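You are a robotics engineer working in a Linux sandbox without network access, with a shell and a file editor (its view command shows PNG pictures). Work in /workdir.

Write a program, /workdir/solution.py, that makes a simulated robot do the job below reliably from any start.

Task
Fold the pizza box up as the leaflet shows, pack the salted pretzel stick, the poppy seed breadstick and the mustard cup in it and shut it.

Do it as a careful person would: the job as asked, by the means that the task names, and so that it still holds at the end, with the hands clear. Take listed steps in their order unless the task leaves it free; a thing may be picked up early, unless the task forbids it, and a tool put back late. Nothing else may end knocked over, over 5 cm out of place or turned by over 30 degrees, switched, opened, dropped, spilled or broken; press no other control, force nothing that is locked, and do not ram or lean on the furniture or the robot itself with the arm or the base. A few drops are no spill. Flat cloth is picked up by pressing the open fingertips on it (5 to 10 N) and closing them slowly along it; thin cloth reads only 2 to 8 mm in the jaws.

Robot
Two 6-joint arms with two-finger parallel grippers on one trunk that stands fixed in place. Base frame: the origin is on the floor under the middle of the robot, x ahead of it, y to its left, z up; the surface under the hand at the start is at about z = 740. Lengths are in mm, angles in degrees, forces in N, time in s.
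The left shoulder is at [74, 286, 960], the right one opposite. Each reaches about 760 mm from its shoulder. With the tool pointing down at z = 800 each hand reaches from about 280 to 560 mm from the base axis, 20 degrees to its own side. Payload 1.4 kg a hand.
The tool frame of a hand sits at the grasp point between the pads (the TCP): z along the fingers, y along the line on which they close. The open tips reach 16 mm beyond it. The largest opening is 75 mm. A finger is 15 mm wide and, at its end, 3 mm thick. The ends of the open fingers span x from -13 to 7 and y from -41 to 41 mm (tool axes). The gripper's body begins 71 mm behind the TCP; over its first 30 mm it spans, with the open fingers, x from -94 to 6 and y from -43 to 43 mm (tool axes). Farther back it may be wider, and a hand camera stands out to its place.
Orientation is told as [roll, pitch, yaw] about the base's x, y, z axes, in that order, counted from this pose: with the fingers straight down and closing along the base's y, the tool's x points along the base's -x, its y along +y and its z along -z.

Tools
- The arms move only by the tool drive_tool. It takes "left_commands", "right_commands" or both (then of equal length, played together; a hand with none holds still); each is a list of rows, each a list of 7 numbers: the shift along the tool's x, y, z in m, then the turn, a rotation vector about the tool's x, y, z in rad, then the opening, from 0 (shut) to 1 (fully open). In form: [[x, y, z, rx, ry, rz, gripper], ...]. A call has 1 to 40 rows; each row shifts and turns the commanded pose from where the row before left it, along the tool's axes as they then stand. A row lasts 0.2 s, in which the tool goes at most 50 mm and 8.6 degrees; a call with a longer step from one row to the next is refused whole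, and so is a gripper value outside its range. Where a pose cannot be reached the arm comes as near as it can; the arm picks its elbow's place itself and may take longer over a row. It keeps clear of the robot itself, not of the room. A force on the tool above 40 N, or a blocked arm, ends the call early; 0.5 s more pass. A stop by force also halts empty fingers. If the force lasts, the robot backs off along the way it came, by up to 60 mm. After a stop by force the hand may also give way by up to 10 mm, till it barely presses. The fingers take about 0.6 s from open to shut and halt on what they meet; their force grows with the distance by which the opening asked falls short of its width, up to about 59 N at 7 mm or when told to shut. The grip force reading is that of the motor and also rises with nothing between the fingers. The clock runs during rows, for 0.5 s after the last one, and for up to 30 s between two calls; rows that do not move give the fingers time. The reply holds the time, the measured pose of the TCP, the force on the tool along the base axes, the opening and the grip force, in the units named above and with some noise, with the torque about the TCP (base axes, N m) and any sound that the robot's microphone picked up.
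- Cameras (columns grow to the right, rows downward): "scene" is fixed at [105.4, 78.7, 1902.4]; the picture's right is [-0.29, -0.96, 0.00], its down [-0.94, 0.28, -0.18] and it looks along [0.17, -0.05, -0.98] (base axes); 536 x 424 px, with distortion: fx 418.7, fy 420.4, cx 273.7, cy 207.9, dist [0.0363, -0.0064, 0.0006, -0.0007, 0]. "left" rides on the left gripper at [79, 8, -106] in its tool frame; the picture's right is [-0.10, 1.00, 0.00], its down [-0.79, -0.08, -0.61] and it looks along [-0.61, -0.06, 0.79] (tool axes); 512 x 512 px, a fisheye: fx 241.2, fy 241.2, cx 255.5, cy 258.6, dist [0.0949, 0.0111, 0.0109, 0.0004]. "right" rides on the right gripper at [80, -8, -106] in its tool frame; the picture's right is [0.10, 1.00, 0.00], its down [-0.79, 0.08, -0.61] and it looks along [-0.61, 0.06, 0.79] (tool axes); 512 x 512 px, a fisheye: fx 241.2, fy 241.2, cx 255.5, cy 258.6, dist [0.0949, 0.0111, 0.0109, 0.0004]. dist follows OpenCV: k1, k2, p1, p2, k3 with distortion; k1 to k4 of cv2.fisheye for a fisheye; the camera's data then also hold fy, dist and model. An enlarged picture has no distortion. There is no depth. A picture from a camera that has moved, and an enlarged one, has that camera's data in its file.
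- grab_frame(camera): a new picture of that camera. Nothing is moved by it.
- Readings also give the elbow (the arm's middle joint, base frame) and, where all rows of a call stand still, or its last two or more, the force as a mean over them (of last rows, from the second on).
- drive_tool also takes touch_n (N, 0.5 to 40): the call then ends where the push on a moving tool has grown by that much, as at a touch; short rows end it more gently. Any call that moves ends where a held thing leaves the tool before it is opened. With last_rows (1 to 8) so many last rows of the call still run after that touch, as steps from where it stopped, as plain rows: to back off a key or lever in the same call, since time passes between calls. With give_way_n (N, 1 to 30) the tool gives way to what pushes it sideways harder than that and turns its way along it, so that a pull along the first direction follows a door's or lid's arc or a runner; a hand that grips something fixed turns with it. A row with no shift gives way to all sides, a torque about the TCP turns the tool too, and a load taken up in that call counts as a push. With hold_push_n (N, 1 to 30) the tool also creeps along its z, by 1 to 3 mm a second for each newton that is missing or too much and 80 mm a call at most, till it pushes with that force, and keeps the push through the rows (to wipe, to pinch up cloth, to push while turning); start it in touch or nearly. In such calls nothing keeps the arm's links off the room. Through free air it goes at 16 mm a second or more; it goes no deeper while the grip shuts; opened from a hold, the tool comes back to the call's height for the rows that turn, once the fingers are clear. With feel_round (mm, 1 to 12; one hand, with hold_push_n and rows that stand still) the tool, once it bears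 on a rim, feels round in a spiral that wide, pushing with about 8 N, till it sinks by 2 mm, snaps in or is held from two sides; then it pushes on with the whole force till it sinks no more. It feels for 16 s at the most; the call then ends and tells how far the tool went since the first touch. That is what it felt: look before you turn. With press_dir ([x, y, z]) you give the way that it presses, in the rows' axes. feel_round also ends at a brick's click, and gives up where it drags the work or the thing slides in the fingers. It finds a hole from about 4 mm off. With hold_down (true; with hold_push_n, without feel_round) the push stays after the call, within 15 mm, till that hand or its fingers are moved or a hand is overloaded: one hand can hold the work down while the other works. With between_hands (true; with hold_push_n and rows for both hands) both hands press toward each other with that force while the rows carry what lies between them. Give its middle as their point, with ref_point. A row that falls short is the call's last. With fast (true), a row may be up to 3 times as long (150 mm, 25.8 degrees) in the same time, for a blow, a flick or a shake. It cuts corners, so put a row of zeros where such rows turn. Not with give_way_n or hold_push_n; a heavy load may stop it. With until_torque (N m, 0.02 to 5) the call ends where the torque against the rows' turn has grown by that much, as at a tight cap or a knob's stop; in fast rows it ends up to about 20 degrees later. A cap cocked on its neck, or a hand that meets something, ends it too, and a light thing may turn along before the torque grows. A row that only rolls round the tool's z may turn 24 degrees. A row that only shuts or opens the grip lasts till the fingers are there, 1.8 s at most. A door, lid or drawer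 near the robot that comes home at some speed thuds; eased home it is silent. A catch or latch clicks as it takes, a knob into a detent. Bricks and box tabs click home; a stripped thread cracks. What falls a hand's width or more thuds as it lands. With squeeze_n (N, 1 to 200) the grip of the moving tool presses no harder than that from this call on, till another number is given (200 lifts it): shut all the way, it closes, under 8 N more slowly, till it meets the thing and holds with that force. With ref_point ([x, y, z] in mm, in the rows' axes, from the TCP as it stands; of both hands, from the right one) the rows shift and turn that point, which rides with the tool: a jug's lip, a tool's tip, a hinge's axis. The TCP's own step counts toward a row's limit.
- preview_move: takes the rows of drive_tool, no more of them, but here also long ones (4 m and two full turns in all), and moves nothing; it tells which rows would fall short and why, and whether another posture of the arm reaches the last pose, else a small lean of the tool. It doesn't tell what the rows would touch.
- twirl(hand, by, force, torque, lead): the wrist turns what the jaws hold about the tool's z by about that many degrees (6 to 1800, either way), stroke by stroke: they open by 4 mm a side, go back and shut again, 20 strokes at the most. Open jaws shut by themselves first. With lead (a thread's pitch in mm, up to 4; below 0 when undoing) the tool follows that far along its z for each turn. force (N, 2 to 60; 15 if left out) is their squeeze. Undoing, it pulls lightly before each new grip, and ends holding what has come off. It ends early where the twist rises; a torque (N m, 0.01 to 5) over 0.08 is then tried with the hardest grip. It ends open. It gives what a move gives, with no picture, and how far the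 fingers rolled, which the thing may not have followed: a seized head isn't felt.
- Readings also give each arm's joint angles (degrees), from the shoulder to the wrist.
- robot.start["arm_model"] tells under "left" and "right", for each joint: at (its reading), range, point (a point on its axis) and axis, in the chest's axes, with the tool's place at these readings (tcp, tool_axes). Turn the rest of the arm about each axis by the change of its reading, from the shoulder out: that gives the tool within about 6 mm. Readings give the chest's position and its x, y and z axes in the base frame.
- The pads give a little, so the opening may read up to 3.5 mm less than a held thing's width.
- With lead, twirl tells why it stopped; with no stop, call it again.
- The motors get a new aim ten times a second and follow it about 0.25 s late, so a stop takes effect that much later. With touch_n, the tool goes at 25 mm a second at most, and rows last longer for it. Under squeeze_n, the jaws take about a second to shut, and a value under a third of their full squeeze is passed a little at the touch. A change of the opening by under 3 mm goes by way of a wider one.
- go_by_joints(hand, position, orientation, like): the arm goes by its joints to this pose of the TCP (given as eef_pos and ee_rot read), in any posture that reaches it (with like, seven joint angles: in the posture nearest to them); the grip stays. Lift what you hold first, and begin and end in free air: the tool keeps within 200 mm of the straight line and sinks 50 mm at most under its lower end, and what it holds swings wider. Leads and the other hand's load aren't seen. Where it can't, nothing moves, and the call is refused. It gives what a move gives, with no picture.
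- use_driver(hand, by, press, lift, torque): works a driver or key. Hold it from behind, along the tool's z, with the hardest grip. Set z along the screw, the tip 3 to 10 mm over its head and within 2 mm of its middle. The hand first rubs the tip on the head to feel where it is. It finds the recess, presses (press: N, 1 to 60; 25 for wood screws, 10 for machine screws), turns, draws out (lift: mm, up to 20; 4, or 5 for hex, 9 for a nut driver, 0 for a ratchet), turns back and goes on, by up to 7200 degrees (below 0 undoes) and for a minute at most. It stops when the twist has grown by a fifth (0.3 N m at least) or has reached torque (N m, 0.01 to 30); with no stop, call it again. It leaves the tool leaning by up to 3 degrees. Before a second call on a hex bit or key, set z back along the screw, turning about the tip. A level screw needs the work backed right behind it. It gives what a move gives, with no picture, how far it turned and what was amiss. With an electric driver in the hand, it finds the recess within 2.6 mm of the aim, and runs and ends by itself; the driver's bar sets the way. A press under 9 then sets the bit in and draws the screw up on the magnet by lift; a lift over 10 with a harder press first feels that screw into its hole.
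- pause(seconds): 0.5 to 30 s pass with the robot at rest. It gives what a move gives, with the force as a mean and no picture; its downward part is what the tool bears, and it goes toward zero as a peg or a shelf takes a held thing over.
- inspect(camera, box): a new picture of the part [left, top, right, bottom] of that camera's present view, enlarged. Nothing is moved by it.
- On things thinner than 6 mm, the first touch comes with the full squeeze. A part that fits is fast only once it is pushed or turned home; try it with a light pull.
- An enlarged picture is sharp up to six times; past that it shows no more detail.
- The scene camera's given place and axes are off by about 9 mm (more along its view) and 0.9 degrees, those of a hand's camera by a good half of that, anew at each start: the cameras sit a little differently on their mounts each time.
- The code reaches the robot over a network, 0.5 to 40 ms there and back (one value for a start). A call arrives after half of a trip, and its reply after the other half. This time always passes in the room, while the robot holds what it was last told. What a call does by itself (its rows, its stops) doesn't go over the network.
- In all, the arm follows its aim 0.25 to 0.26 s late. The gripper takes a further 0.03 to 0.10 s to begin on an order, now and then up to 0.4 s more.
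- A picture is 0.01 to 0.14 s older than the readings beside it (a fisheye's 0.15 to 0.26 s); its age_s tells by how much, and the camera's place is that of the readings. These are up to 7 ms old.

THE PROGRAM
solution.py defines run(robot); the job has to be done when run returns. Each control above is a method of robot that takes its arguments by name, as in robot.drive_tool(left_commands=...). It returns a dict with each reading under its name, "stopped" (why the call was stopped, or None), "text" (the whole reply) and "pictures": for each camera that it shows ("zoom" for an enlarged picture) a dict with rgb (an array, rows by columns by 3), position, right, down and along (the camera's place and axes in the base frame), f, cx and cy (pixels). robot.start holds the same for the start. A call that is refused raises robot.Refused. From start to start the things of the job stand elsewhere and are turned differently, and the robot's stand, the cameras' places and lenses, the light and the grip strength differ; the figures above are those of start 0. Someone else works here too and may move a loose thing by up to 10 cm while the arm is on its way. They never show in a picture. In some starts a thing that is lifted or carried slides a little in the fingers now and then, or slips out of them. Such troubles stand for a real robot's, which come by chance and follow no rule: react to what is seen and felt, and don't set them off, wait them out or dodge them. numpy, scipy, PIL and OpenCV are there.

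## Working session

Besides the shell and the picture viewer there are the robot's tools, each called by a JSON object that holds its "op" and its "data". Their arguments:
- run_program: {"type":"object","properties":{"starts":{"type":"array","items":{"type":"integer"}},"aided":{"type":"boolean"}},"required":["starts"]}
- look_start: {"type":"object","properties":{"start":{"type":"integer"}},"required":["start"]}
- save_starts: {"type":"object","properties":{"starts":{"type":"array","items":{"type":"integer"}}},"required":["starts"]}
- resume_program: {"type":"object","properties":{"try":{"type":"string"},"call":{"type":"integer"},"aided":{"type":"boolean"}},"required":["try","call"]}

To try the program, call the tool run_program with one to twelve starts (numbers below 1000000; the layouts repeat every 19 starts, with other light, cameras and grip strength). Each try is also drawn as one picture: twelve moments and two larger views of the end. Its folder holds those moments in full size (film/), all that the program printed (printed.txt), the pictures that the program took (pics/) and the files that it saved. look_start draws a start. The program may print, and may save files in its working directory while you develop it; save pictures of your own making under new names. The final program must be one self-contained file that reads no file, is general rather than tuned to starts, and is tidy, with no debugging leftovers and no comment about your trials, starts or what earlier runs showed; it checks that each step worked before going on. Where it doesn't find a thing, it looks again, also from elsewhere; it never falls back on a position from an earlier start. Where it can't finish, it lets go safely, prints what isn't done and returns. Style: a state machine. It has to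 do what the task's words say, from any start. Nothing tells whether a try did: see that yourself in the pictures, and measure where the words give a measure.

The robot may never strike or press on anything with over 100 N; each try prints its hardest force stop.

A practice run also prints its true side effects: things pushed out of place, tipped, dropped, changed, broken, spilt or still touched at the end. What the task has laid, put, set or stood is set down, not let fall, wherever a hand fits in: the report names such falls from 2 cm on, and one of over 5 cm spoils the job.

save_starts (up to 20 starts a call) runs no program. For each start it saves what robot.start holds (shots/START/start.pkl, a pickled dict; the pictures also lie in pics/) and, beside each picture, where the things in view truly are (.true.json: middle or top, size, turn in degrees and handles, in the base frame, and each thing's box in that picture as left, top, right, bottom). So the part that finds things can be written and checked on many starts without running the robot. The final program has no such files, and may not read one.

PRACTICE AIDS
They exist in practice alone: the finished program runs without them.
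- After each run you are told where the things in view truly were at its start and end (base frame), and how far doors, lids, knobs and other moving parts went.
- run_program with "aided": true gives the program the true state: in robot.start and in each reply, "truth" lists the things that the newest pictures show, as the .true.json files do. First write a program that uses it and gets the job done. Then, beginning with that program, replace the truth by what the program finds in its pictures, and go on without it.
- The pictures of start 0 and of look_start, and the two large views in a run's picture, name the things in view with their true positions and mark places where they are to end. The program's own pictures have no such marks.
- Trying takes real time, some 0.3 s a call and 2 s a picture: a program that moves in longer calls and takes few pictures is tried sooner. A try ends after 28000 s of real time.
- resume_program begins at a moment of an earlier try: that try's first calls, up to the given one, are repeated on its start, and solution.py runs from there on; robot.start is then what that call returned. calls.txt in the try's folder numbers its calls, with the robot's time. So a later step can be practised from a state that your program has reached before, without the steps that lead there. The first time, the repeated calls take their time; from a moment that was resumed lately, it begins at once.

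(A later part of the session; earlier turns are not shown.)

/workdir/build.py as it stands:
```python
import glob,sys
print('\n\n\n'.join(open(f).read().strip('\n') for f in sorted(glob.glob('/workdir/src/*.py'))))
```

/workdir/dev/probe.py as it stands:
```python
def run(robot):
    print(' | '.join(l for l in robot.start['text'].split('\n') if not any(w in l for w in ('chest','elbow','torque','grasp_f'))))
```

```bash
cd /workdir && grep -E " hold r|look 1[0-9][0-9] " runs/114_start100/log.txt | cut -c1-120; python3 build.py > solution.py && cp solution.py solution_115.py && rm -rf src_115 && cp -r src src_115 && python3 -c "import solution" && awk 'length>120' solution.py | wc -l
```

```text
 94 hold r(-60 -59 4) L(0 -1 -1) F(0 0 -8)10 w0.0 
 look 126 [440.8 -17. -12. ] ERR [12.9 9. 1.8] | 
 look 133 [442. -16.5 -12.1] ERR [14. 9.5 1.6] | 
 look 180 [440.5 -16.5 -11.8] ns=16 ERR [12.5 9.5 1.9] | 
 look 187 [441.7 -16.6 -12. ] ERR [13.7 9.4 1.7] | 
 414 hold r(-2 -49 6) L(2 -1 -3) F(0 0 -13)17 w0.0 
 496 hold r(-3 -48 6) L(3 -2 -3) F(0 0 -13)15 w0.0 
 637 hold r(-8 -123 9) L(3 -1 -6) F(0 1 -20)23 w0.0 
 711 hold r(-9 -123 9) L(4 -1 -6) F(0 1 -20)24 w0.0 
 775 hold r(-7 -123 9) L(2 -1 -6) F(0 1 -21)25 w0.0 
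 1037 hold r(-2 -97 58) L(2 -1 -3) F(0 0 -21)24 w0.0 H16 in=93 top=86
 1345 hold r(-2 -94 59) L(2 -3 -3) F(0 2 -15)17 w0.0 
0
```

{"op": "run_program", "data": {"starts": [105,106,107,108,109,110,111,112,113,115]}}

```text
start 105: the program ran to its end; ended at 793 s after 589 calls; force stops 0; side effects: snack poppy broken; picture: runs/115_start105/film.png
truly, at the start (base frame, mm): pizza box middle [449.0, -63.0, 741.0], turned -14.0 degrees; salted pretzel stick middle [525.0, -443.0, 766.0], turned 113.0 degrees; pizza box inside top [449.0, -61.0, 743.0], turned -14.0 degrees; poppy seed breadstick middle [590.0, -417.0, 766.0], turned 108.0 degrees; mustard cup middle [461.0, 394.0, 755.0], turned -53.0 degrees; pizza box left back ear middle [361.0, 90.0, 741.0], turned to 0.0 degrees (shut 90.0, open 0.0); pizza box left side middle [330.0, -33.0, 741.0], turned to 0.0 degrees (shut 90.0, open 0.0); pizza box left lid wing middle [402.0, 209.0, 741.0], turned to 0.0 degrees (shut 90.0, open 0.0); pizza box back wall middle [480.0, 60.0, 741.0], turned to -0.0 degrees (shut 90.0, open 0.0); pizza box left front ear middle [300.0, -157.0, 741.0], turned to -0.0 degrees (shut 90.0, open 0.0); pizza box lid middle [510.0, 179.0, 741.0], turned to 0.0 degrees (shut 90.0, open 0.0); pizza box front wall middle [418.0, -186.0, 741.0], turned to -0.0 degrees (shut 90.0, open 0.0); pizza box wall top middle [411.0, -214.0, 741.0], turned to -0.0 degrees (shut 90.0, open 0.0); white serving board middle [557.0, -430.0, 746.0], turned 21.0 degrees; pizza box right back ear middle [598.0, 30.0, 741.0], turned to 0.0 degrees (shut 90.0, open 0.0); pizza box inner wall middle [404.0, -242.0, 741.0], turned to 0.0 degrees (shut 90.0, open 0.0)
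truly, at the end (base frame, mm): pizza box middle [395.0, -60.0, 741.0], turned -4.0 degrees; pizza box inside top [395.0, -58.0, 743.0], turned -4.0 degrees; pizza box wall top middle [388.0, -158.0, 793.0], turned to 89.6 degrees (shut 90.0, open 0.0); white serving board middle [557.0, -430.0, 746.0], turned 21.0 degrees; pizza box front wall middle [388.0, -162.0, 767.0], turned to 89.4 degrees (shut 90.0, open 0.0)
truly, parts that move: pizza box left back ear turns from 90 (shut) to 0 (open) degrees: 0 at the start, -2.7 to 156.2 on the way, 89.5 at the end; pizza box left side turns from 90 (shut) to 0 (open) degrees: 0 at the start, 0 to 135.8 on the way, 89.4 at the end; pizza box left lid wing turns from 90 (shut) to 0 (open) degrees: 0 at the start, 0 to 149.5 on the way, 88.2 at the end; pizza box back wall turns from 90 (shut) to 0 (open) degrees: -0 at the start, -3.5 to 90.5 on the way, 87.6 at the end; pizza box left front ear turns from 90 (shut) to 0 (open) degrees: -0 at the start, -2.7 to 139 on the way, 89.6 at the end; pizza box lid turns from 90 (shut) to 0 (open) degrees: 0 at the start, -2 to 93.2 on the way, 93.2 at the end; pizza box front wall turns from 90 (shut) to 0 (open) degrees: -0 at the start, -0 to 92.6 on the way, 89.4 at the end; pizza box wall top turns from 90 (shut) to 0 (open) degrees: -0 at the start, -0 to 97 on the way, 89.6 at the end

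start 106: the program ran to its end; ended at 801 s after 626 calls; force stops 0; side effects: none; picture: runs/115_start106/film.png
truly, at the start (base frame, mm): pizza box middle [409.0, 7.0, 741.0], turned 16.0 degrees; salted pretzel stick middle [393.0, -417.0, 766.0], turned 133.0 degrees; pizza box inside top [408.0, 8.0, 743.0], turned 16.0 degrees; poppy seed breadstick middle [446.0, -371.0, 766.0], turned 128.0 degrees; mustard cup middle [575.0, 519.0, 755.0], turned 124.0 degrees; pizza box back wall middle [373.0, 129.0, 741.0], turned to -0.0 degrees (shut 90.0, open 0.0); pizza box left back ear middle [256.0, 94.0, 741.0], turned to 0.0 degrees (shut 90.0, open 0.0); pizza box lid middle [339.0, 246.0, 741.0], turned to 0.0 degrees (shut 90.0, open 0.0); pizza box left lid wing middle [231.0, 218.0, 741.0], turned to 0.0 degrees (shut 90.0, open 0.0); pizza box left front ear middle [327.0, -150.0, 741.0], turned to -0.0 degrees (shut 90.0, open 0.0); pizza box left side middle [292.0, -28.0, 741.0], turned to 0.0 degrees (shut 90.0, open 0.0); pizza box right back ear middle [491.0, 162.0, 741.0], turned to 0.0 degrees (shut 90.0, open 0.0); pizza box front wall middle [445.0, -116.0, 741.0], turned to -0.0 degrees (shut 90.0, open 0.0); pizza box right lid wing middle [446.0, 281.0, 741.0], turned to 0.0 degrees (shut 90.0, open 0.0); pizza box wall top middle [453.0, -143.0, 741.0], turned to -0.0 degrees (shut 90.0, open 0.0); pizza box inner wall middle [461.0, -171.0, 741.0], turned to 0.0 degrees (shut 90.0, open 0.0)
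truly, at the end (base frame, mm): pizza box middle [370.0, -69.0, 741.0], turned -5.0 degrees; pizza box inside top [370.0, -68.0, 743.0], turned -5.0 degrees; white serving board middle [420.0, -394.0, 746.0], turned 41.0 degrees; pizza box wall top middle [361.0, -167.0, 793.0], turned to 87.3 degrees (shut 90.0, open 0.0); pizza box left front ear middle [294.0, -161.0, 767.0], turned to 89.6 degrees (shut 90.0, open 0.0); pizza box front wall middle [360.0, -171.0, 767.0], turned to 89.4 degrees (shut 90.0, open 0.0); pizza box inner wall middle [361.0, -164.0, 768.0], turned to 91.8 degrees (shut 90.0, open 0.0); pizza box lid flap middle [361.0, -159.0, 769.0], turned to 86.7 degrees (shut 90.0, open 0.0)
truly, parts that move: pizza box back wall turns from 90 (shut) to 0 (open) degrees: -0 at the start, -3.4 to 90.5 on the way, 87.6 at the end; pizza box left back ear turns from 90 (shut) to 0 (open) degrees: 0 at the start, -4.5 to 154.5 on the way, 89.5 at the end; pizza box lid turns from 90 (shut) to 0 (open) degrees: 0 at the start, -2 to 93.1 on the way, 93.1 at the end; pizza box left lid wing turns from 90 (shut) to 0 (open) degrees: 0 at the start, 0 to 150.1 on the way, 88.3 at the end; pizza box left front ear turns from 90 (shut) to 0 (open) degrees: -0 at the start, -4.5 to 138.2 on the way, 89.6 at the end; pizza box left side turns from 90 (shut) to 0 (open) degrees: 0 at the start, 0 to 136.8 on the way, 89.4 at the end; pizza box right back ear turns from 90 (shut) to 0 (open) degrees: 0 at the start, -7.6 to 162.7 on the way, 89.5 at the end; pizza box front wall turns from 90 (shut) to 0 (open) degrees: -0 at the start, -0 to 92.5 on the way, 89.4 at the end

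start 107: the program ran to its end; ended at 790 s after 629 calls; force stops 0; side effects: none; picture: runs/115_start107/film.png
truly, at the start (base frame, mm): pizza box middle [417.0, -61.0, 741.0], turned 6.0 degrees; salted pretzel stick middle [316.0, -386.0, 766.0], turned 55.0 degrees; pizza box inside top [417.0, -59.0, 743.0], turned 6.0 degrees; poppy seed breadstick middle [372.0, -429.0, 766.0], turned 50.0 degrees; mustard cup middle [230.0, 421.0, 755.0], turned 170.0 degrees; white serving board middle [344.0, -408.0, 746.0], turned -37.0 degrees; pizza box inner wall middle [436.0, -245.0, 741.0], turned to 0.0 degrees (shut 90.0, open 0.0); pizza box wall top middle [433.0, -217.0, 741.0], turned to -0.0 degrees (shut 90.0, open 0.0); pizza box lid flap middle [381.0, 304.0, 741.0], turned to 0.0 degrees (shut 90.0, open 0.0); pizza box left front ear middle [309.0, -200.0, 741.0], turned to -0.0 degrees (shut 90.0, open 0.0); pizza box front wall middle [430.0, -188.0, 741.0], turned to -0.0 degrees (shut 90.0, open 0.0); pizza box right front ear middle [551.0, -176.0, 741.0], turned to -0.0 degrees (shut 90.0, open 0.0); pizza box lid middle [393.0, 187.0, 741.0], turned to 0.0 degrees (shut 90.0, open 0.0); pizza box left side middle [296.0, -73.0, 741.0], turned to 0.0 degrees (shut 90.0, open 0.0); pizza box right lid wing middle [504.0, 202.0, 741.0], turned to 0.0 degrees (shut 90.0, open 0.0); pizza box left lid wing middle [281.0, 179.0, 741.0], turned to 0.0 degrees (shut 90.0, open 0.0)
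truly, at the end (base frame, mm): pizza box middle [386.0, -61.0, 741.0], turned -5.0 degrees; pizza box inside top [386.0, -60.0, 743.0], turned -5.0 degrees; white serving board middle [344.0, -407.0, 746.0], turned -37.0 degrees; pizza box wall top middle [378.0, -160.0, 793.0], turned to 87.6 degrees (shut 90.0, open 0.0); pizza box front wall middle [377.0, -163.0, 767.0], turned to 89.4 degrees (shut 90.0, open 0.0); pizza box inner wall middle [378.0, -156.0, 768.0], turned to 91.6 degrees (shut 90.0, open 0.0); pizza box lid flap middle [378.0, -151.0, 772.0], turned to 87.4 degrees (shut 90.0, open 0.0)
truly, parts that move: pizza box inner wall turns from 90 (shut) to 0 (open) degrees: 0 at the start, 0 to 109.9 on the way, 91.6 at the end; pizza box wall top turns from 90 (shut) to 0 (open) degrees: -0 at the start, -0 to 97.1 on the way, 87.6 at the end; pizza box lid flap turns from 90 (shut) to 0 (open) degrees: 0 at the start, -21.8 to 120.1 on the way, 87.4 at the end; pizza box left front ear turns from 90 (shut) to 0 (open) degrees: -0 at the start, -2.1 to 141 on the way, 89.6 at the end; pizza box front wall turns from 90 (shut) to 0 (open) degrees: -0 at the start, -0 to 92.7 on the way, 89.4 at the end; pizza box right front ear turns from 90 (shut) to 0 (open) degrees: -0 at the start, -5.9 to 145.3 on the way, 89.6 at the end; pizza box lid turns from 90 (shut) to 0 (open) degrees: 0 at the start, -1.9 to 92.3 on the way, 92.3 at the end; pizza box left side turns from 90 (shut) to 0 (open) degrees: 0 at the start, 0 to 135.4 on the way, 89.2 at the end

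start 108: the program ran to its end; ended at 786 s after 599 calls; force stops 0; side effects: none; picture: runs/115_start108/film.png
truly, at the start (base frame, mm): pizza box middle [492.0, -154.0, 741.0], turned -2.0 degrees; salted pretzel stick middle [476.0, -443.0, 766.0], turned 28.0 degrees; pizza box inside top [492.0, -153.0, 743.0], turned -2.0 degrees; poppy seed breadstick middle [507.0, -505.0, 766.0], turned 23.0 degrees; mustard cup middle [592.0, 375.0, 755.0], turned 114.0 degrees; pizza box left back ear middle [374.0, -24.0, 741.0], turned to 0.0 degrees (shut 90.0, open 0.0); pizza box left lid wing middle [388.0, 102.0, 741.0], turned to 0.0 degrees (shut 90.0, open 0.0); pizza box left side middle [370.0, -150.0, 741.0], turned to 0.0 degrees (shut 90.0, open 0.0); pizza box back wall middle [496.0, -27.0, 741.0], turned to -0.0 degrees (shut 90.0, open 0.0); pizza box lid middle [500.0, 95.0, 741.0], turned to 0.0 degrees (shut 90.0, open 0.0); pizza box lid flap middle [504.0, 212.0, 741.0], turned to 0.0 degrees (shut 90.0, open 0.0); white serving board middle [491.0, -474.0, 746.0], turned -64.0 degrees; pizza box left front ear middle [366.0, -278.0, 741.0], turned to -0.0 degrees (shut 90.0, open 0.0); pizza box inner wall middle [486.0, -339.0, 741.0], turned to 0.0 degrees (shut 90.0, open 0.0); pizza box right lid wing middle [612.0, 95.0, 741.0], turned to 0.0 degrees (shut 90.0, open 0.0); pizza box right back ear middle [618.0, -32.0, 741.0], turned to 0.0 degrees (shut 90.0, open 0.0)
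truly, at the end (base frame, mm): pizza box middle [378.0, -56.0, 741.0], turned -4.0 degrees; pizza box inside top [378.0, -54.0, 743.0], turned -4.0 degrees; white serving board middle [491.0, -473.0, 746.0], turned -64.0 degrees; pizza box wall top middle [371.0, -154.0, 793.0], turned to 89.6 degrees (shut 90.0, open 0.0); pizza box front wall middle [370.0, -158.0, 767.0], turned to 89.4 degrees (shut 90.0, open 0.0); pizza box inner wall middle [371.0, -150.0, 767.0], turned to 89.6 degrees (shut 90.0, open 0.0); pizza box lid flap middle [371.0, -146.0, 770.0], turned to 86.9 degrees (shut 90.0, open 0.0)
truly, parts that move: pizza box left back ear turns from 90 (shut) to 0 (open) degrees: 0 at the start, -2.7 to 153.8 on the way, 89.5 at the end; pizza box left lid wing turns from 90 (shut) to 0 (open) degrees: 0 at the start, 0 to 150.5 on the way, 88.2 at the end; pizza box left side turns from 90 (shut) to 0 (open) degrees: 0 at the start, 0 to 135.8 on the way, 89.3 at the end; pizza box back wall turns from 90 (shut) to 0 (open) degrees: -0 at the start, -3.5 to 90.5 on the way, 87.5 at the end; pizza box lid turns from 90 (shut) to 0 (open) degrees: 0 at the start, -2 to 92.8 on the way, 92.8 at the end; pizza box lid flap turns from 90 (shut) to 0 (open) degrees: 0 at the start, -20.1 to 119.8 on the way, 86.9 at the end; pizza box left front ear turns from 90 (shut) to 0 (open) degrees: -0 at the start, -2.7 to 140.4 on the way, 89.6 at the end; pizza box inner wall turns from 90 (shut) to 0 (open) degrees: 0 at the start, -1.7 to 109.3 on the way, 89.6 at the end

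start 109: the program ran to its end; ended at 805 s after 665 calls; force stops 0; side effects: none; picture: runs/115_start109/film.png
truly, at the start (base frame, mm): pizza box middle [302.0, -114.0, 741.0], turned -3.0 degrees; salted pretzel stick middle [287.0, -486.0, 766.0], turned 143.0 degrees; pizza box inside top [302.0, -113.0, 743.0], turned -3.0 degrees; poppy seed breadstick middle [332.0, -432.0, 766.0], turned 138.0 degrees; mustard cup middle [400.0, 386.0, 755.0], turned -14.0 degrees; pizza box back wall middle [307.0, 13.0, 741.0], turned to -0.0 degrees (shut 90.0, open 0.0); white serving board middle [309.0, -459.0, 746.0], turned 51.0 degrees; pizza box left back ear middle [186.0, 18.0, 741.0], turned to 0.0 degrees (shut 90.0, open 0.0); pizza box inner wall middle [293.0, -299.0, 741.0], turned to 0.0 degrees (shut 90.0, open 0.0); pizza box left side middle [180.0, -109.0, 741.0], turned to 0.0 degrees (shut 90.0, open 0.0); pizza box wall top middle [295.0, -270.0, 741.0], turned to -0.0 degrees (shut 90.0, open 0.0); pizza box lid middle [313.0, 135.0, 741.0], turned to 0.0 degrees (shut 90.0, open 0.0); pizza box right back ear middle [429.0, 7.0, 741.0], turned to 0.0 degrees (shut 90.0, open 0.0); pizza box right front ear middle [418.0, -247.0, 741.0], turned to -0.0 degrees (shut 90.0, open 0.0); pizza box front wall middle [296.0, -241.0, 741.0], turned to -0.0 degrees (shut 90.0, open 0.0); pizza box left lid wing middle [201.0, 143.0, 741.0], turned to 0.0 degrees (shut 90.0, open 0.0)
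truly, at the end (base frame, mm): pizza box middle [382.0, -62.0, 741.0], turned -5.0 degrees; pizza box inside top [382.0, -60.0, 743.0], turned -5.0 degrees; white serving board middle [310.0, -458.0, 746.0], turned 51.0 degrees; pizza box wall top middle [372.0, -160.0, 793.0], turned to 87.9 degrees (shut 90.0, open 0.0); pizza box front wall middle [372.0, -163.0, 767.0], turned to 89.4 degrees (shut 90.0, open 0.0); pizza box inner wall middle [373.0, -156.0, 768.0], turned to 91.3 degrees (shut 90.0, open 0.0); pizza box lid flap middle [373.0, -152.0, 772.0], turned to 87.3 degrees (shut 90.0, open 0.0)
truly, parts that move: pizza box back wall turns from 90 (shut) to 0 (open) degrees: -0 at the start, -3.4 to 90.6 on the way, 87.5 at the end; pizza box left back ear turns from 90 (shut) to 0 (open) degrees: 0 at the start, -3.2 to 158.5 on the way, 89.5 at the end; pizza box inner wall turns from 90 (shut) to 0 (open) degrees: 0 at the start, 0 to 109.5 on the way, 91.3 at the end; pizza box left side turns from 90 (shut) to 0 (open) degrees: 0 at the start, 0 to 136.1 on the way, 89.2 at the end; pizza box wall top turns from 90 (shut) to 0 (open) degrees: -0 at the start, -0 to 97.3 on the way, 87.9 at the end; pizza box lid turns from 90 (shut) to 0 (open) degrees: 0 at the start, -2.1 to 92.3 on the way, 92.3 at the end; pizza box right back ear turns from 90 (shut) to 0 (open) degrees: 0 at the start, -7.6 to 165.7 on the way, 89.5 at the end; pizza box right front ear turns from 90 (shut) to 0 (open) degrees: -0 at the start, -7.7 to 142 on the way, 89.6 at the end

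start 110: the program ran to its end; ended at 822 s after 634 calls; force stops 1, the hardest at 40 N; side effects: snack poppy broken; picture: runs/115_start110/film.png
truly, at the start (base frame, mm): pizza box middle [506.0, 108.0, 741.0], turned 180.0 degrees; salted pretzel stick middle [477.0, -492.0, 766.0], turned 171.0 degrees; pizza box inside top [506.0, 106.0, 743.0], turned 180.0 degrees; poppy seed breadstick middle [491.0, -424.0, 766.0], turned 166.0 degrees; mustard cup middle [382.0, 333.0, 755.0], turned -12.0 degrees; pizza box right lid wing middle [393.0, -144.0, 741.0], turned to 0.0 degrees (shut 90.0, open 0.0); pizza box right back ear middle [384.0, -18.0, 741.0], turned to 0.0 degrees (shut 90.0, open 0.0); pizza box right front ear middle [384.0, 236.0, 741.0], turned to -0.0 degrees (shut 90.0, open 0.0); pizza box lid middle [505.0, -141.0, 741.0], turned to 0.0 degrees (shut 90.0, open 0.0); pizza box inner wall middle [506.0, 293.0, 741.0], turned to 0.0 degrees (shut 90.0, open 0.0); pizza box lid flap middle [505.0, -259.0, 741.0], turned to 0.0 degrees (shut 90.0, open 0.0); pizza box wall top middle [506.0, 264.0, 741.0], turned to -0.0 degrees (shut 90.0, open 0.0); pizza box back wall middle [506.0, -19.0, 741.0], turned to -0.0 degrees (shut 90.0, open 0.0); pizza box front wall middle [506.0, 235.0, 741.0], turned to -0.0 degrees (shut 90.0, open 0.0); pizza box right side middle [384.0, 108.0, 741.0], turned to 0.0 degrees (shut 90.0, open 0.0); pizza box left lid wing middle [618.0, -145.0, 741.0], turned to 0.0 degrees (shut 90.0, open 0.0)
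truly, at the end (base frame, mm): pizza box middle [382.0, 58.0, 741.0], turned -175.0 degrees; pizza box inside top [383.0, 57.0, 743.0], turned -175.0 degrees; white serving board middle [484.0, -457.0, 746.0], turned 79.0 degrees; pizza box wall top middle [373.0, 156.0, 793.0], turned to 88.4 degrees (shut 90.0, open 0.0); pizza box front wall middle [373.0, 160.0, 767.0], turned to 89.4 degrees (shut 90.0, open 0.0); pizza box inner wall middle [374.0, 153.0, 768.0], turned to 90.8 degrees (shut 90.0, open 0.0); pizza box lid flap middle [374.0, 148.0, 772.0], turned to 87.4 degrees (shut 90.0, open 0.0)
truly, parts that move: pizza box right lid wing turns from 90 (shut) to 0 (open) degrees: 0 at the start, -0.3 to 149.9 on the way, 88.3 at the end; pizza box right back ear turns from 90 (shut) to 0 (open) degrees: 0 at the start, -3.3 to 152.1 on the way, 89.5 at the end; pizza box right front ear turns from 90 (shut) to 0 (open) degrees: -0 at the start, -3.3 to 139.3 on the way, 89.6 at the end; pizza box lid turns from 90 (shut) to 0 (open) degrees: 0 at the start, -2 to 92.2 on the way, 92.2 at the end; pizza box inner wall turns from 90 (shut) to 0 (open) degrees: 0 at the start, 0 to 108.6 on the way, 90.8 at the end; pizza box lid flap turns from 90 (shut) to 0 (open) degrees: 0 at the start, -20.6 to 119.2 on the way, 87.4 at the end; pizza box wall top turns from 90 (shut) to 0 (open) degrees: -0 at the start, -0 to 96.3 on the way, 88.4 at the end; pizza box back wall turns from 90 (shut) to 0 (open) degrees: -0 at the start, -3.5 to 90.5 on the way, 87.5 at the end

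start 111: the program ran to its end; ended at 803 s after 627 calls; force stops 0; side effects: none; picture: runs/115_start111/film.png
truly, at the start (base frame, mm): pizza box middle [516.0, -12.0, 741.0], turned 22.0 degrees; salted pretzel stick middle [536.0, -335.0, 766.0], turned -44.0 degrees; pizza box inside top [515.0, -10.0, 743.0], turned 22.0 degrees; poppy seed breadstick middle [485.0, -383.0, 766.0], turned -49.0 degrees; mustard cup middle [573.0, 496.0, 755.0], turned 165.0 degrees; pizza box left back ear middle [355.0, 60.0, 741.0], turned to 0.0 degrees (shut 90.0, open 0.0); pizza box left lid wing middle [317.0, 181.0, 741.0], turned to 0.0 degrees (shut 90.0, open 0.0); pizza box left front ear middle [450.0, -176.0, 741.0], turned to -0.0 degrees (shut 90.0, open 0.0); pizza box left side middle [402.0, -58.0, 741.0], turned to 0.0 degrees (shut 90.0, open 0.0); pizza box back wall middle [468.0, 106.0, 741.0], turned to -0.0 degrees (shut 90.0, open 0.0); pizza box lid middle [423.0, 219.0, 741.0], turned to 0.0 degrees (shut 90.0, open 0.0); pizza box front wall middle [563.0, -130.0, 741.0], turned to -0.0 degrees (shut 90.0, open 0.0); pizza box wall top middle [574.0, -157.0, 741.0], turned to -0.0 degrees (shut 90.0, open 0.0); white serving board middle [510.0, -359.0, 746.0], turned -136.0 degrees; pizza box inner wall middle [585.0, -183.0, 741.0], turned to 0.0 degrees (shut 90.0, open 0.0); pizza box lid flap middle [379.0, 328.0, 741.0], turned to 0.0 degrees (shut 90.0, open 0.0)
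truly, at the end (base frame, mm): pizza box middle [374.0, -53.0, 741.0], turned -4.0 degrees; pizza box inside top [374.0, -52.0, 743.0], turned -4.0 degrees; white serving board middle [510.0, -359.0, 746.0], turned -136.0 degrees; pizza box wall top middle [367.0, -152.0, 793.0], turned to 86.9 degrees (shut 90.0, open 0.0); pizza box front wall middle [367.0, -155.0, 767.0], turned to 89.4 degrees (shut 90.0, open 0.0); pizza box inner wall middle [368.0, -148.0, 768.0], turned to 92.3 degrees (shut 90.0, open 0.0); pizza box lid flap middle [368.0, -143.0, 769.0], turned to 86.7 degrees (shut 90.0, open 0.0)
truly, parts that move: pizza box left back ear turns from 90 (shut) to 0 (open) degrees: 0 at the start, -5.1 to 153.9 on the way, 89.5 at the end; pizza box left lid wing turns from 90 (shut) to 0 (open) degrees: 0 at the start, 0 to 149.5 on the way, 88.2 at the end; pizza box left front ear turns from 90 (shut) to 0 (open) degrees: -0 at the start, -5.1 to 138.3 on the way, 89.6 at the end; pizza box left side turns from 90 (shut) to 0 (open) degrees: 0 at the start, 0 to 137.1 on the way, 89.4 at the end; pizza box back wall turns from 90 (shut) to 0 (open) degrees: -0 at the start, -3.3 to 90.5 on the way, 87.6 at the end; pizza box lid turns from 90 (shut) to 0 (open) degrees: 0 at the start, -1.9 to 93 on the way, 93 at the end; pizza box front wall turns from 90 (shut) to 0 (open) degrees: -0 at the start, -0 to 93.1 on the way, 89.4 at the end; pizza box wall top turns from 90 (shut) to 0 (open) degrees: -0 at the start, -0 to 96.2 on the way, 86.9 at the end

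start 112: the program ran to its end; ended at 815 s after 643 calls; force stops 0; side effects: none; picture: runs/115_start112/film.png
truly, at the start (base frame, mm): pizza box middle [421.0, 33.0, 741.0], turned 168.0 degrees; salted pretzel stick middle [307.0, -532.0, 766.0], turned 152.0 degrees; pizza box inside top [420.0, 32.0, 743.0], turned 168.0 degrees; poppy seed breadstick middle [342.0, -471.0, 766.0], turned 147.0 degrees; mustard cup middle [348.0, 276.0, 755.0], turned 34.0 degrees; pizza box lid flap middle [343.0, -325.0, 741.0], turned to 0.0 degrees (shut 90.0, open 0.0); pizza box right side middle [301.0, 59.0, 741.0], turned to 0.0 degrees (shut 90.0, open 0.0); pizza box lid middle [368.0, -210.0, 741.0], turned to 0.0 degrees (shut 90.0, open 0.0); pizza box right back ear middle [275.0, -65.0, 741.0], turned to 0.0 degrees (shut 90.0, open 0.0); pizza box left lid wing middle [477.0, -238.0, 741.0], turned to 0.0 degrees (shut 90.0, open 0.0); pizza box right lid wing middle [258.0, -190.0, 741.0], turned to 0.0 degrees (shut 90.0, open 0.0); pizza box right front ear middle [328.0, 184.0, 741.0], turned to -0.0 degrees (shut 90.0, open 0.0); pizza box back wall middle [394.0, -91.0, 741.0], turned to -0.0 degrees (shut 90.0, open 0.0); white serving board middle [325.0, -502.0, 746.0], turned 60.0 degrees; pizza box front wall middle [448.0, 158.0, 741.0], turned to -0.0 degrees (shut 90.0, open 0.0); pizza box wall top middle [454.0, 186.0, 741.0], turned to -0.0 degrees (shut 90.0, open 0.0)
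truly, at the end (base frame, mm): pizza box middle [390.0, 61.0, 741.0], turned -175.0 degrees; pizza box inside top [390.0, 59.0, 743.0], turned -175.0 degrees; white serving board middle [325.0, -501.0, 746.0], turned 60.0 degrees; pizza box wall top middle [382.0, 159.0, 793.0], turned to 87.4 degrees (shut 90.0, open 0.0); pizza box front wall middle [382.0, 162.0, 767.0], turned to 89.4 degrees (shut 90.0, open 0.0); pizza box inner wall middle [382.0, 155.0, 768.0], turned to 91.8 degrees (shut 90.0, open 0.0)
truly, parts that move: pizza box lid flap turns from 90 (shut) to 0 (open) degrees: 0 at the start, -20.5 to 119.7 on the way, 85.4 at the end; pizza box right side turns from 90 (shut) to 0 (open) degrees: 0 at the start, 0 to 136 on the way, 89.6 at the end; pizza box lid turns from 90 (shut) to 0 (open) degrees: 0 at the start, -2 to 94.4 on the way, 94.3 at the end; pizza box right back ear turns from 90 (shut) to 0 (open) degrees: 0 at the start, -3 to 153.6 on the way, 89.5 at the end; pizza box left lid wing turns from 90 (shut) to 0 (open) degrees: 0 at the start, 0 to 150.9 on the way, 88.3 at the end; pizza box right lid wing turns from 90 (shut) to 0 (open) degrees: 0 at the start, -0.3 to 149.9 on the way, 88.3 at the end; pizza box right front ear turns from 90 (shut) to 0 (open) degrees: -0 at the start, -3 to 140.2 on the way, 89.6 at the end; pizza box back wall turns from 90 (shut) to 0 (open) degrees: -0 at the start, -3.4 to 90.5 on the way, 87.6 at the end

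start 113: the program ran to its end; ended at 799 s after 621 calls; force stops 0; side effects: none; picture: runs/115_start113/film.png
truly, at the start (base frame, mm): pizza box middle [414.0, -17.0, 741.0], turned 6.0 degrees; salted pretzel stick middle [548.0, -458.0, 766.0], turned 154.0 degrees; pizza box inside top [413.0, -15.0, 743.0], turned 6.0 degrees; poppy seed breadstick middle [581.0, -396.0, 766.0], turned 149.0 degrees; mustard cup middle [546.0, 460.0, 755.0], turned -28.0 degrees; pizza box left back ear middle [279.0, 97.0, 741.0], turned to 0.0 degrees (shut 90.0, open 0.0); pizza box back wall middle [401.0, 110.0, 741.0], turned to -0.0 degrees (shut 90.0, open 0.0); pizza box left lid wing middle [276.0, 224.0, 741.0], turned to 0.0 degrees (shut 90.0, open 0.0); pizza box left side middle [292.0, -29.0, 741.0], turned to 0.0 degrees (shut 90.0, open 0.0); pizza box lid middle [388.0, 231.0, 741.0], turned to 0.0 degrees (shut 90.0, open 0.0); pizza box right back ear middle [522.0, 122.0, 741.0], turned to 0.0 degrees (shut 90.0, open 0.0); pizza box right lid wing middle [500.0, 246.0, 741.0], turned to 0.0 degrees (shut 90.0, open 0.0); pizza box right side middle [535.0, -4.0, 741.0], turned to 0.0 degrees (shut 90.0, open 0.0); pizza box lid flap middle [376.0, 348.0, 741.0], turned to 0.0 degrees (shut 90.0, open 0.0); pizza box left front ear middle [305.0, -156.0, 741.0], turned to -0.0 degrees (shut 90.0, open 0.0); pizza box front wall middle [426.0, -143.0, 741.0], turned to -0.0 degrees (shut 90.0, open 0.0)
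truly, at the end (base frame, mm): pizza box middle [383.0, -56.0, 741.0], turned -4.0 degrees; pizza box inside top [383.0, -55.0, 743.0], turned -4.0 degrees; pizza box wall top middle [377.0, -155.0, 793.0], turned to 84.0 degrees (shut 90.0, open 0.0); white serving board middle [565.0, -427.0, 746.0], turned 62.0 degrees; pizza box front wall middle [376.0, -158.0, 767.0], turned to 89.5 degrees (shut 90.0, open 0.0); pizza box inner wall middle [377.0, -151.0, 768.0], turned to 95.1 degrees (shut 90.0, open 0.0); pizza box lid flap middle [377.0, -146.0, 772.0], turned to 87.5 degrees (shut 90.0, open 0.0)
truly, parts that move: pizza box left back ear turns from 90 (shut) to 0 (open) degrees: 0 at the start, -2 to 154.3 on the way, 89.6 at the end; pizza box back wall turns from 90 (shut) to 0 (open) degrees: -0 at the start, -3.3 to 90.5 on the way, 87.5 at the end; pizza box left lid wing turns from 90 (shut) to 0 (open) degrees: 0 at the start, -0.1 to 149.5 on the way, 88.2 at the end; pizza box left side turns from 90 (shut) to 0 (open) degrees: 0 at the start, 0 to 135.4 on the way, 89.2 at the end; pizza box lid turns from 90 (shut) to 0 (open) degrees: 0 at the start, -1.9 to 92.2 on the way, 92.2 at the end; pizza box right back ear turns from 90 (shut) to 0 (open) degrees: 0 at the start, -7.5 to 164.7 on the way, 89.6 at the end; pizza box right lid wing turns from 90 (shut) to 0 (open) degrees: 0 at the start, -0.5 to 149.8 on the way, 88.4 at the end; pizza box right side turns from 90 (shut) to 0 (open) degrees: 0 at the start, 0 to 138.2 on the way, 89.2 at the end

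start 115: the program ran to its end; ended at 814 s after 676 calls; force stops 0; side effects: none; picture: runs/115_start115/film.png
truly, at the start (base frame, mm): pizza box middle [328.0, -178.0, 741.0], turned 3.0 degrees; salted pretzel stick middle [377.0, -477.0, 766.0], turned 18.0 degrees; pizza box inside top [328.0, -176.0, 743.0], turned 3.0 degrees; poppy seed breadstick middle [396.0, -544.0, 766.0], turned 13.0 degrees; mustard cup middle [423.0, 388.0, 755.0], turned -149.0 degrees; pizza box back wall middle [322.0, -51.0, 741.0], turned to -0.0 degrees (shut 90.0, open 0.0); pizza box left back ear middle [201.0, -57.0, 741.0], turned to 0.0 degrees (shut 90.0, open 0.0); pizza box lid middle [317.0, 71.0, 741.0], turned to 0.0 degrees (shut 90.0, open 0.0); pizza box left lid wing middle [204.0, 69.0, 741.0], turned to 0.0 degrees (shut 90.0, open 0.0); pizza box right back ear middle [444.0, -45.0, 741.0], turned to 0.0 degrees (shut 90.0, open 0.0); pizza box right lid wing middle [429.0, 80.0, 741.0], turned to 0.0 degrees (shut 90.0, open 0.0); pizza box left side middle [206.0, -184.0, 741.0], turned to 0.0 degrees (shut 90.0, open 0.0); pizza box lid flap middle [311.0, 189.0, 741.0], turned to 0.0 degrees (shut 90.0, open 0.0); pizza box left front ear middle [213.0, -311.0, 741.0], turned to -0.0 degrees (shut 90.0, open 0.0); pizza box wall top middle [336.0, -334.0, 741.0], turned to -0.0 degrees (shut 90.0, open 0.0); pizza box front wall middle [335.0, -305.0, 741.0], turned to -0.0 degrees (shut 90.0, open 0.0)
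truly, at the end (base frame, mm): pizza box middle [398.0, -54.0, 741.0], turned -4.0 degrees; pizza box inside top [398.0, -53.0, 743.0], turned -4.0 degrees; white serving board middle [386.0, -510.0, 746.0], turned -74.0 degrees; pizza box wall top middle [391.0, -153.0, 793.0], turned to 83.8 degrees (shut 90.0, open 0.0); pizza box front wall middle [391.0, -156.0, 767.0], turned to 89.5 degrees (shut 90.0, open 0.0); pizza box inner wall middle [391.0, -149.0, 768.0], turned to 95.4 degrees (shut 90.0, open 0.0); pizza box lid flap middle [392.0, -144.0, 771.0], turned to 87.1 degrees (shut 90.0, open 0.0)
truly, parts that move: pizza box back wall turns from 90 (shut) to 0 (open) degrees: -0 at the start, -3.5 to 90.5 on the way, 87.5 at the end; pizza box left back ear turns from 90 (shut) to 0 (open) degrees: 0 at the start, -2.3 to 155.4 on the way, 89.6 at the end; pizza box lid turns from 90 (shut) to 0 (open) degrees: 0 at the start, -2.5 to 92.6 on the way, 92.6 at the end; pizza box left lid wing turns from 90 (shut) to 0 (open) degrees: 0 at the start, 0 to 149.3 on the way, 88.1 at the end; pizza box right back ear turns from 90 (shut) to 0 (open) degrees: 0 at the start, -9.1 to 166.4 on the way, 89.6 at the end; pizza box right lid wing turns from 90 (shut) to 0 (open) degrees: 0 at the start, -0.6 to 149.9 on the way, 88.4 at the end; pizza box left side turns from 90 (shut) to 0 (open) degrees: 0 at the start, 0 to 135.5 on the way, 89.3 at the end; pizza box lid flap turns from 90 (shut) to 0 (open) degrees: 0 at the start, -22.5 to 120 on the way, 87.1 at the end
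```

```bash
cd /workdir && cat src/f_things.py; for s in 105 110; do grep -v preview runs/115_start$s/calls.txt | tail -92 | awk '{printf "%s:%s:%s ", $1, $2, substr($4,1,2)}'; echo; ls runs/115_start$s/pics/*.png | tail -24 | xargs -n1 basename | xargs; done; cat dev/pp.py
```

```text
# ---------------------------------------------------------------- the things to pack

# Place across the tray, size, grip force, and the side of the table on which to look first.
Thing = namedtuple('Thing', 'name u length width squeeze side')
PRETZEL = Thing('salted pretzel stick', 50, 150, 37, 4, -1)
POPPY = Thing('poppy seed breadstick', 1, 150, 37, 4, -1)
CUP = Thing('mustard cup', -55, 53, 53, 8, 1)
THINGS = PRETZEL, POPPY, CUP
BOARD = 12

# Middle of a thing's foot, and the way in which it is longest.
Find = namedtuple('Find', 'foot axis')
# A held thing, the goals for taking it and setting it down, and the box that these were planned for.
Load = namedtuple('Load', 'thing pick place box')


def in_tray(box, points):
    return abs(box.local(points)[..., :2]).max(-1) < 92


def well_placed(thing, find, box):
    """Whether a thing lies in the tray with room left for the other things, the wings and the flap."""
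    ends = box.local(find.foot + np.outer((-.5, .5), find.axis) * (thing.length - thing.width))
    return (abs(ends[:, :2] - (thing.u, 2)) < (12, 72)).all()


def plan_grasp(arm, thing, find, box):
    """Goals for taking a thing and for setting it down in the tray, with the fingers as upright as the reach allows."""
    axis = arm.outward(find.foot) if thing is CUP else find.axis
    headings = (rz(20 * arm.side * box.lid_side) @ X, X) if thing is CUP else (Y, -Y)
    leans = sorted(product(range(-35, 36, 5), range(-15, 16, 3)), key=lambda lean: abs(lean[0]) + 3 * abs(lean[1]))

    def on(foot, heading, along, across):
        R = axes(-Z, -heading) @ ry(-along) @ rx(across)
        depth = 10 - (thing.width / 2 + 11) * abs(sind(across)) - 4 * abs(sind(along))
        return Goal(foot + 14.5 * Z - R @ vec(-1, 0, TIP - depth), R, 0, step=10)

    def room(goal):
        return min(arm.aim(raised(goal, lift))[1] for lift in (0, 80))

    for lean in leans:
        pick = max((on(find.foot, heading, *lean) for heading in (axis, -axis)), key=room)
        place = max((on(box.world(vec(thing.u, 2, 3)), box.axes @ heading, *lean) for heading in headings), key=room)
        if min(room(pick), room(place)) > 3:
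            return pick, place
    raise GiveUp(f'the {thing.name} is out of reach')


def in_the_way(box, pick):
    """How many of the box's rim points an open hand would meet as it comes down on a thing beside the box."""
    x, y, z = ((box.world(box.place(RIM, RIM_PANEL)) - pick.p) @ pick.R).T
    up = TIP - z
    back, camera, side = np.minimum(12 + .84 * up, 102), np.where(up > 90, 110, 14), np.minimum(47 + up / 3, 72)
    return 0 if in_tray(box, pick.p) else ((-back < x) & (x < camera) & (abs(y) < side)).sum()


def outside(thing, yaw):
    """Map, in cells of 2 mm, of the distance outside a thing's outline."""
    along, across, _ = np.tensordot(rz(-yaw), np.mgrid[-90:91:2, -90:91:2, 0:1][..., 0], 1)
    return np.hypot(np.maximum(abs(along) - (thing.length - thing.width) / 2, 0), across) - thing.width / 2


def mean_over(layer, cells):
    return cv2.filter2D(np.float32(layer), -1, np.float32(cells / cells.sum()), borderType=cv2.BORDER_CONSTANT)


def morphed(layer, how, size):
    return cv2.morphologyEx(np.float32(layer), how, cv2.getStructuringElement(cv2.MORPH_ELLIPSE, (size, size)))


def rate_stick(view, pixels, thing, seen, on_card):
    """For each heading, a map of how much each place looks like the middle of this stick."""
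    brown = seen * sample(view.redness - .5 * np.clip(view.yellowness, .3, .9) > .12, pixels)
    brown = morphed(morphed(brown, cv2.MORPH_OPEN, 2), cv2.MORPH_CLOSE, 11)
    light = np.where(seen, np.log(sample(view.image[..., 0], pixels) + 15), 6)
    bright = seen * (morphed(light, cv2.MORPH_TOPHAT, 25) > .25)
    for palest in .35, .7:
        golden = sample(view.card * np.clip((view.redness + view.yellowness - palest) / .3, 0, 1), pixels)
        crust = np.maximum(brown, golden * np.where(on_card, bright * (thing is POPPY), seen)) + .15 * ~seen
        for yaw in range(0, 180, 2):
            distance = outside(thing, yaw)
            kind = (mean_over(brown, distance < -3) > .3) == (thing is PRETZEL)
            yield yaw, kind * (mean_over(crust, distance < 0) - mean_over(crust, abs(distance - 4) < 4))


def rate_cup(view, pixels, thing, seen, on_card):
    """A map of how much each place looks like the middle of a white label in a yellow ring, with no white around it."""
    yellow = seen * sample(view.yellowness - 3 * abs(view.redness - .05) > .25, pixels)
    white = seen * sample((abs(view.redness) < .2) & (abs(view.yellowness) < .4), pixels)
    table, distance = sample(view.table, pixels), outside(thing, 0)
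    label = mean_over(white, distance < -5)
    ringed = np.minimum(label, mean_over(morphed(yellow, cv2.MORPH_DILATE, 3), abs(distance + 2.5) < 2))
    patch = np.where(seen, 1 - table, .4)
    alone = mean_over(patch, distance < 0) - mean_over(patch * (1 - yellow), abs(distance - 5) < 5)
    yield 0, np.where(on_card, ringed, alone * np.minimum(4 * ringed, .8 + .2 * label))


def find_thing(view, thing, box):
    """Where a view shows a thing on the table, on the board or in the tray; None if it does not."""
    height = (30 if thing is CUP else 14) * Z
    grid = np.moveaxis(np.mgrid[-340:340:2, -340:340:2, 0:1][..., 0], 0, -1) + vec(*view.p[:2], TABLE + 6) + height
    pixels, share = view.pixels(grid), first_hit(box, box.local(view.p), box.local(grid))
    on_card = in_tray(box, grid) & (share > 1)
    beside_box = (morphed(np.isfinite(share), cv2.MORPH_DILATE, 9) == 0) & (grid[..., 0] > 120)
    seen = (sample(view.seen, pixels) > .9) & (on_card | beside_box)
    rates = (rate_cup if thing is CUP else rate_stick)(view, pixels, thing, seen, on_card)
    score, cell, yaw = max((rate.max(), np.unravel_index(rate.argmax(), rate.shape), yaw) for yaw, rate in rates)
    if score < .5:
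        return None
    on_table = mean_over(sample(view.table, pixels), abs(outside(thing, yaw) - 8) < 4)[cell] > .5
    level = TABLE + (3 if on_card[cell] else 0 if on_table else BOARD)
    ray = grid[cell] - view.p
    return Find(view.p + ray * (level + height[2] - view.p[2]) / ray[2] - height, rz(yaw) @ X)


436:602.1:dr 438:603.9:dr 439:604.0:gr 440:604.0:gr 442:608.1:dr 444:610.1:dr 445:610.1:gr 447:615.4:dr 449:616.8:dr 450:616.8:gr 452:620.4:dr 453:620.5:gr 455:624.6:dr 457:627.7:dr 459:629.5:dr 461:635.5:dr 462:636.6:pa 463:636.6:gr 465:639.2:dr 467:640.6:dr 469:643.1:dr 470:643.1:gr 472:650.2:dr 473:650.2:gr 474:650.3:gr 476:654.8:dr 478:656.7:dr 479:656.8:gr 481:663.6:dr 483:665.0:dr 484:665.0:gr 486:668.9:dr 487:668.9:gr 489:673.4:dr 491:676.4:dr 493:678.2:dr 495:684.8:dr 497:686.8:dr 498:687.8:pa 499:687.9:gr 501:691.1:dr 503:692.5:dr 505:695.0:dr 506:695.0:gr 508:701.8:dr 509:701.9:gr 510:701.9:gr 512:706.1:dr 514:708.1:dr 515:708.1:gr 517:710.0:dr 519:711.4:dr 520:711.5:gr 522:712.8:dr 523:712.8:gr 525:714.9:dr 527:717.9:dr 529:719.7:dr 531:725.5:dr 532:726.5:pa 533:726.6:gr 535:729.0:dr 537:730.7:dr 539:733.2:dr 540:733.2:gr 542:736.5:dr 543:736.6:gr 544:736.6:gr 546:740.9:dr 548:744.9:dr 550:746.4:dr 552:747.8:dr 554:749.2:dr 556:750.5:dr 558:751.7:dr 560:752.9:dr 562:754.6:dr 564:758.0:dr 566:759.2:dr 568:763.2:dr 570:764.4:dr 572:765.4:dr 574:766.9:dr 576:767.9:dr 578:770.4:dr 580:772.2:dr 581:779.8:pa 583:781.5:dr 585:783.9:dr 586:784.0:gr 587:784.0:gr 589:793.0:dr 
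484_left.png 489_right.png 494_right.png 497_right.png 508_right.png 515_right.png 518_right.png 519_left.png 524_right.png 530_right.png 533_right.png 545_right.png 553_right.png 556_right.png 557_left.png 562_left.png 567_left.png 570_left.png 580_left.png 588_left.png 591_right.png 592_left.png 635_right.png 636_left.png
481:646.9:dr 483:648.9:dr 484:649.0:gr 486:653.4:dr 488:654.7:dr 489:654.8:gr 491:658.2:dr 492:658.2:gr 494:662.5:dr 496:665.3:dr 498:667.0:dr 500:673.8:dr 501:674.8:pa 502:674.8:gr 504:677.4:dr 506:678.6:dr 508:680.6:dr 509:680.6:gr 511:686.7:dr 512:686.7:gr 513:686.8:gr 515:690.8:dr 517:692.8:dr 518:692.9:gr 520:697.1:dr 522:698.5:dr 523:698.5:gr 525:702.1:dr 526:702.2:gr 528:706.5:dr 530:710.2:dr 532:712.0:dr 534:718.6:dr 536:719.6:dr 537:720.6:pa 538:720.6:gr 540:723.1:dr 542:724.5:dr 544:727.0:dr 545:727.0:gr 547:732.9:dr 548:732.9:gr 549:733.0:gr 551:737.1:dr 553:739.1:dr 554:739.1:gr 556:741.0:dr 558:742.4:dr 559:742.5:gr 561:743.8:dr 562:743.8:gr 564:745.5:dr 565:745.6:gr 567:747.1:dr 568:747.1:gr 570:749.2:dr 572:752.0:dr 574:753.8:dr 576:756.9:dr 577:758.0:pa 578:758.0:gr 580:760.5:dr 582:761.8:dr 584:764.4:dr 585:764.4:gr 587:768.1:dr 588:768.1:gr 589:768.2:gr 591:772.5:dr 593:776.5:dr 595:777.9:dr 597:779.2:dr 599:780.6:dr 601:782.0:dr 603:783.2:dr 605:784.4:dr 607:786.2:dr 609:789.4:dr 611:790.6:dr 613:794.6:dr 615:795.8:dr 617:796.8:dr 619:797.8:dr 621:799.5:dr 623:802.1:dr 625:803.9:dr 626:811.4:pa 628:813.2:dr 630:815.6:dr 631:815.6:gr 632:815.7:gr 634:821.8:dr 
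537_right.png 540_right.png 550_right.png 557_right.png 561_left.png 562_right.png 567_right.png 572_right.png 575_right.png 588_right.png 595_right.png 598_left.png 599_right.png 604_left.png 609_left.png 612_left.png 615_left.png 618_left.png 629_left.png 636_left.png 639_left.png 640_right.png 683_left.png 684_right.png
# pp.py run cols name... -> m.png
import sys,cv2,numpy as np
r,cols=sys.argv[1],int(sys.argv[2]); T=[]
for n in sys.argv[3:]:
    t=cv2.imread(f'/workdir/runs/{r}/pics/{n}.png')[20:320,40:472].copy(); cv2.putText(t,n,(4,20),0,.6,(255,255,255),2); T.append(t)
T+=[0*T[0]]*(-len(T)%cols); cv2.imwrite('/workdir/m.png',np.vstack([np.hstack(T[i:i+cols]) for i in range(0,len(T),cols)]))
```

```bash
cd /workdir && cp dev/probe.py solution.py && python3 dev/pp.py 115_start105 4 533_right 545_right 553_right 556_right 580_left 588_left 591_right 592_left && cp m.png m1.png && python3 dev/pp.py 115_start110 4 575_right 588_right 595_right 598_left 629_left 636_left 639_left 640_right && python3 -c "
import cv2,numpy as np
cv2.imwrite('m.png',np.vstack([cv2.imread('m1.png'),cv2.imread('m.png')]))"
```

```text
(no output)
```

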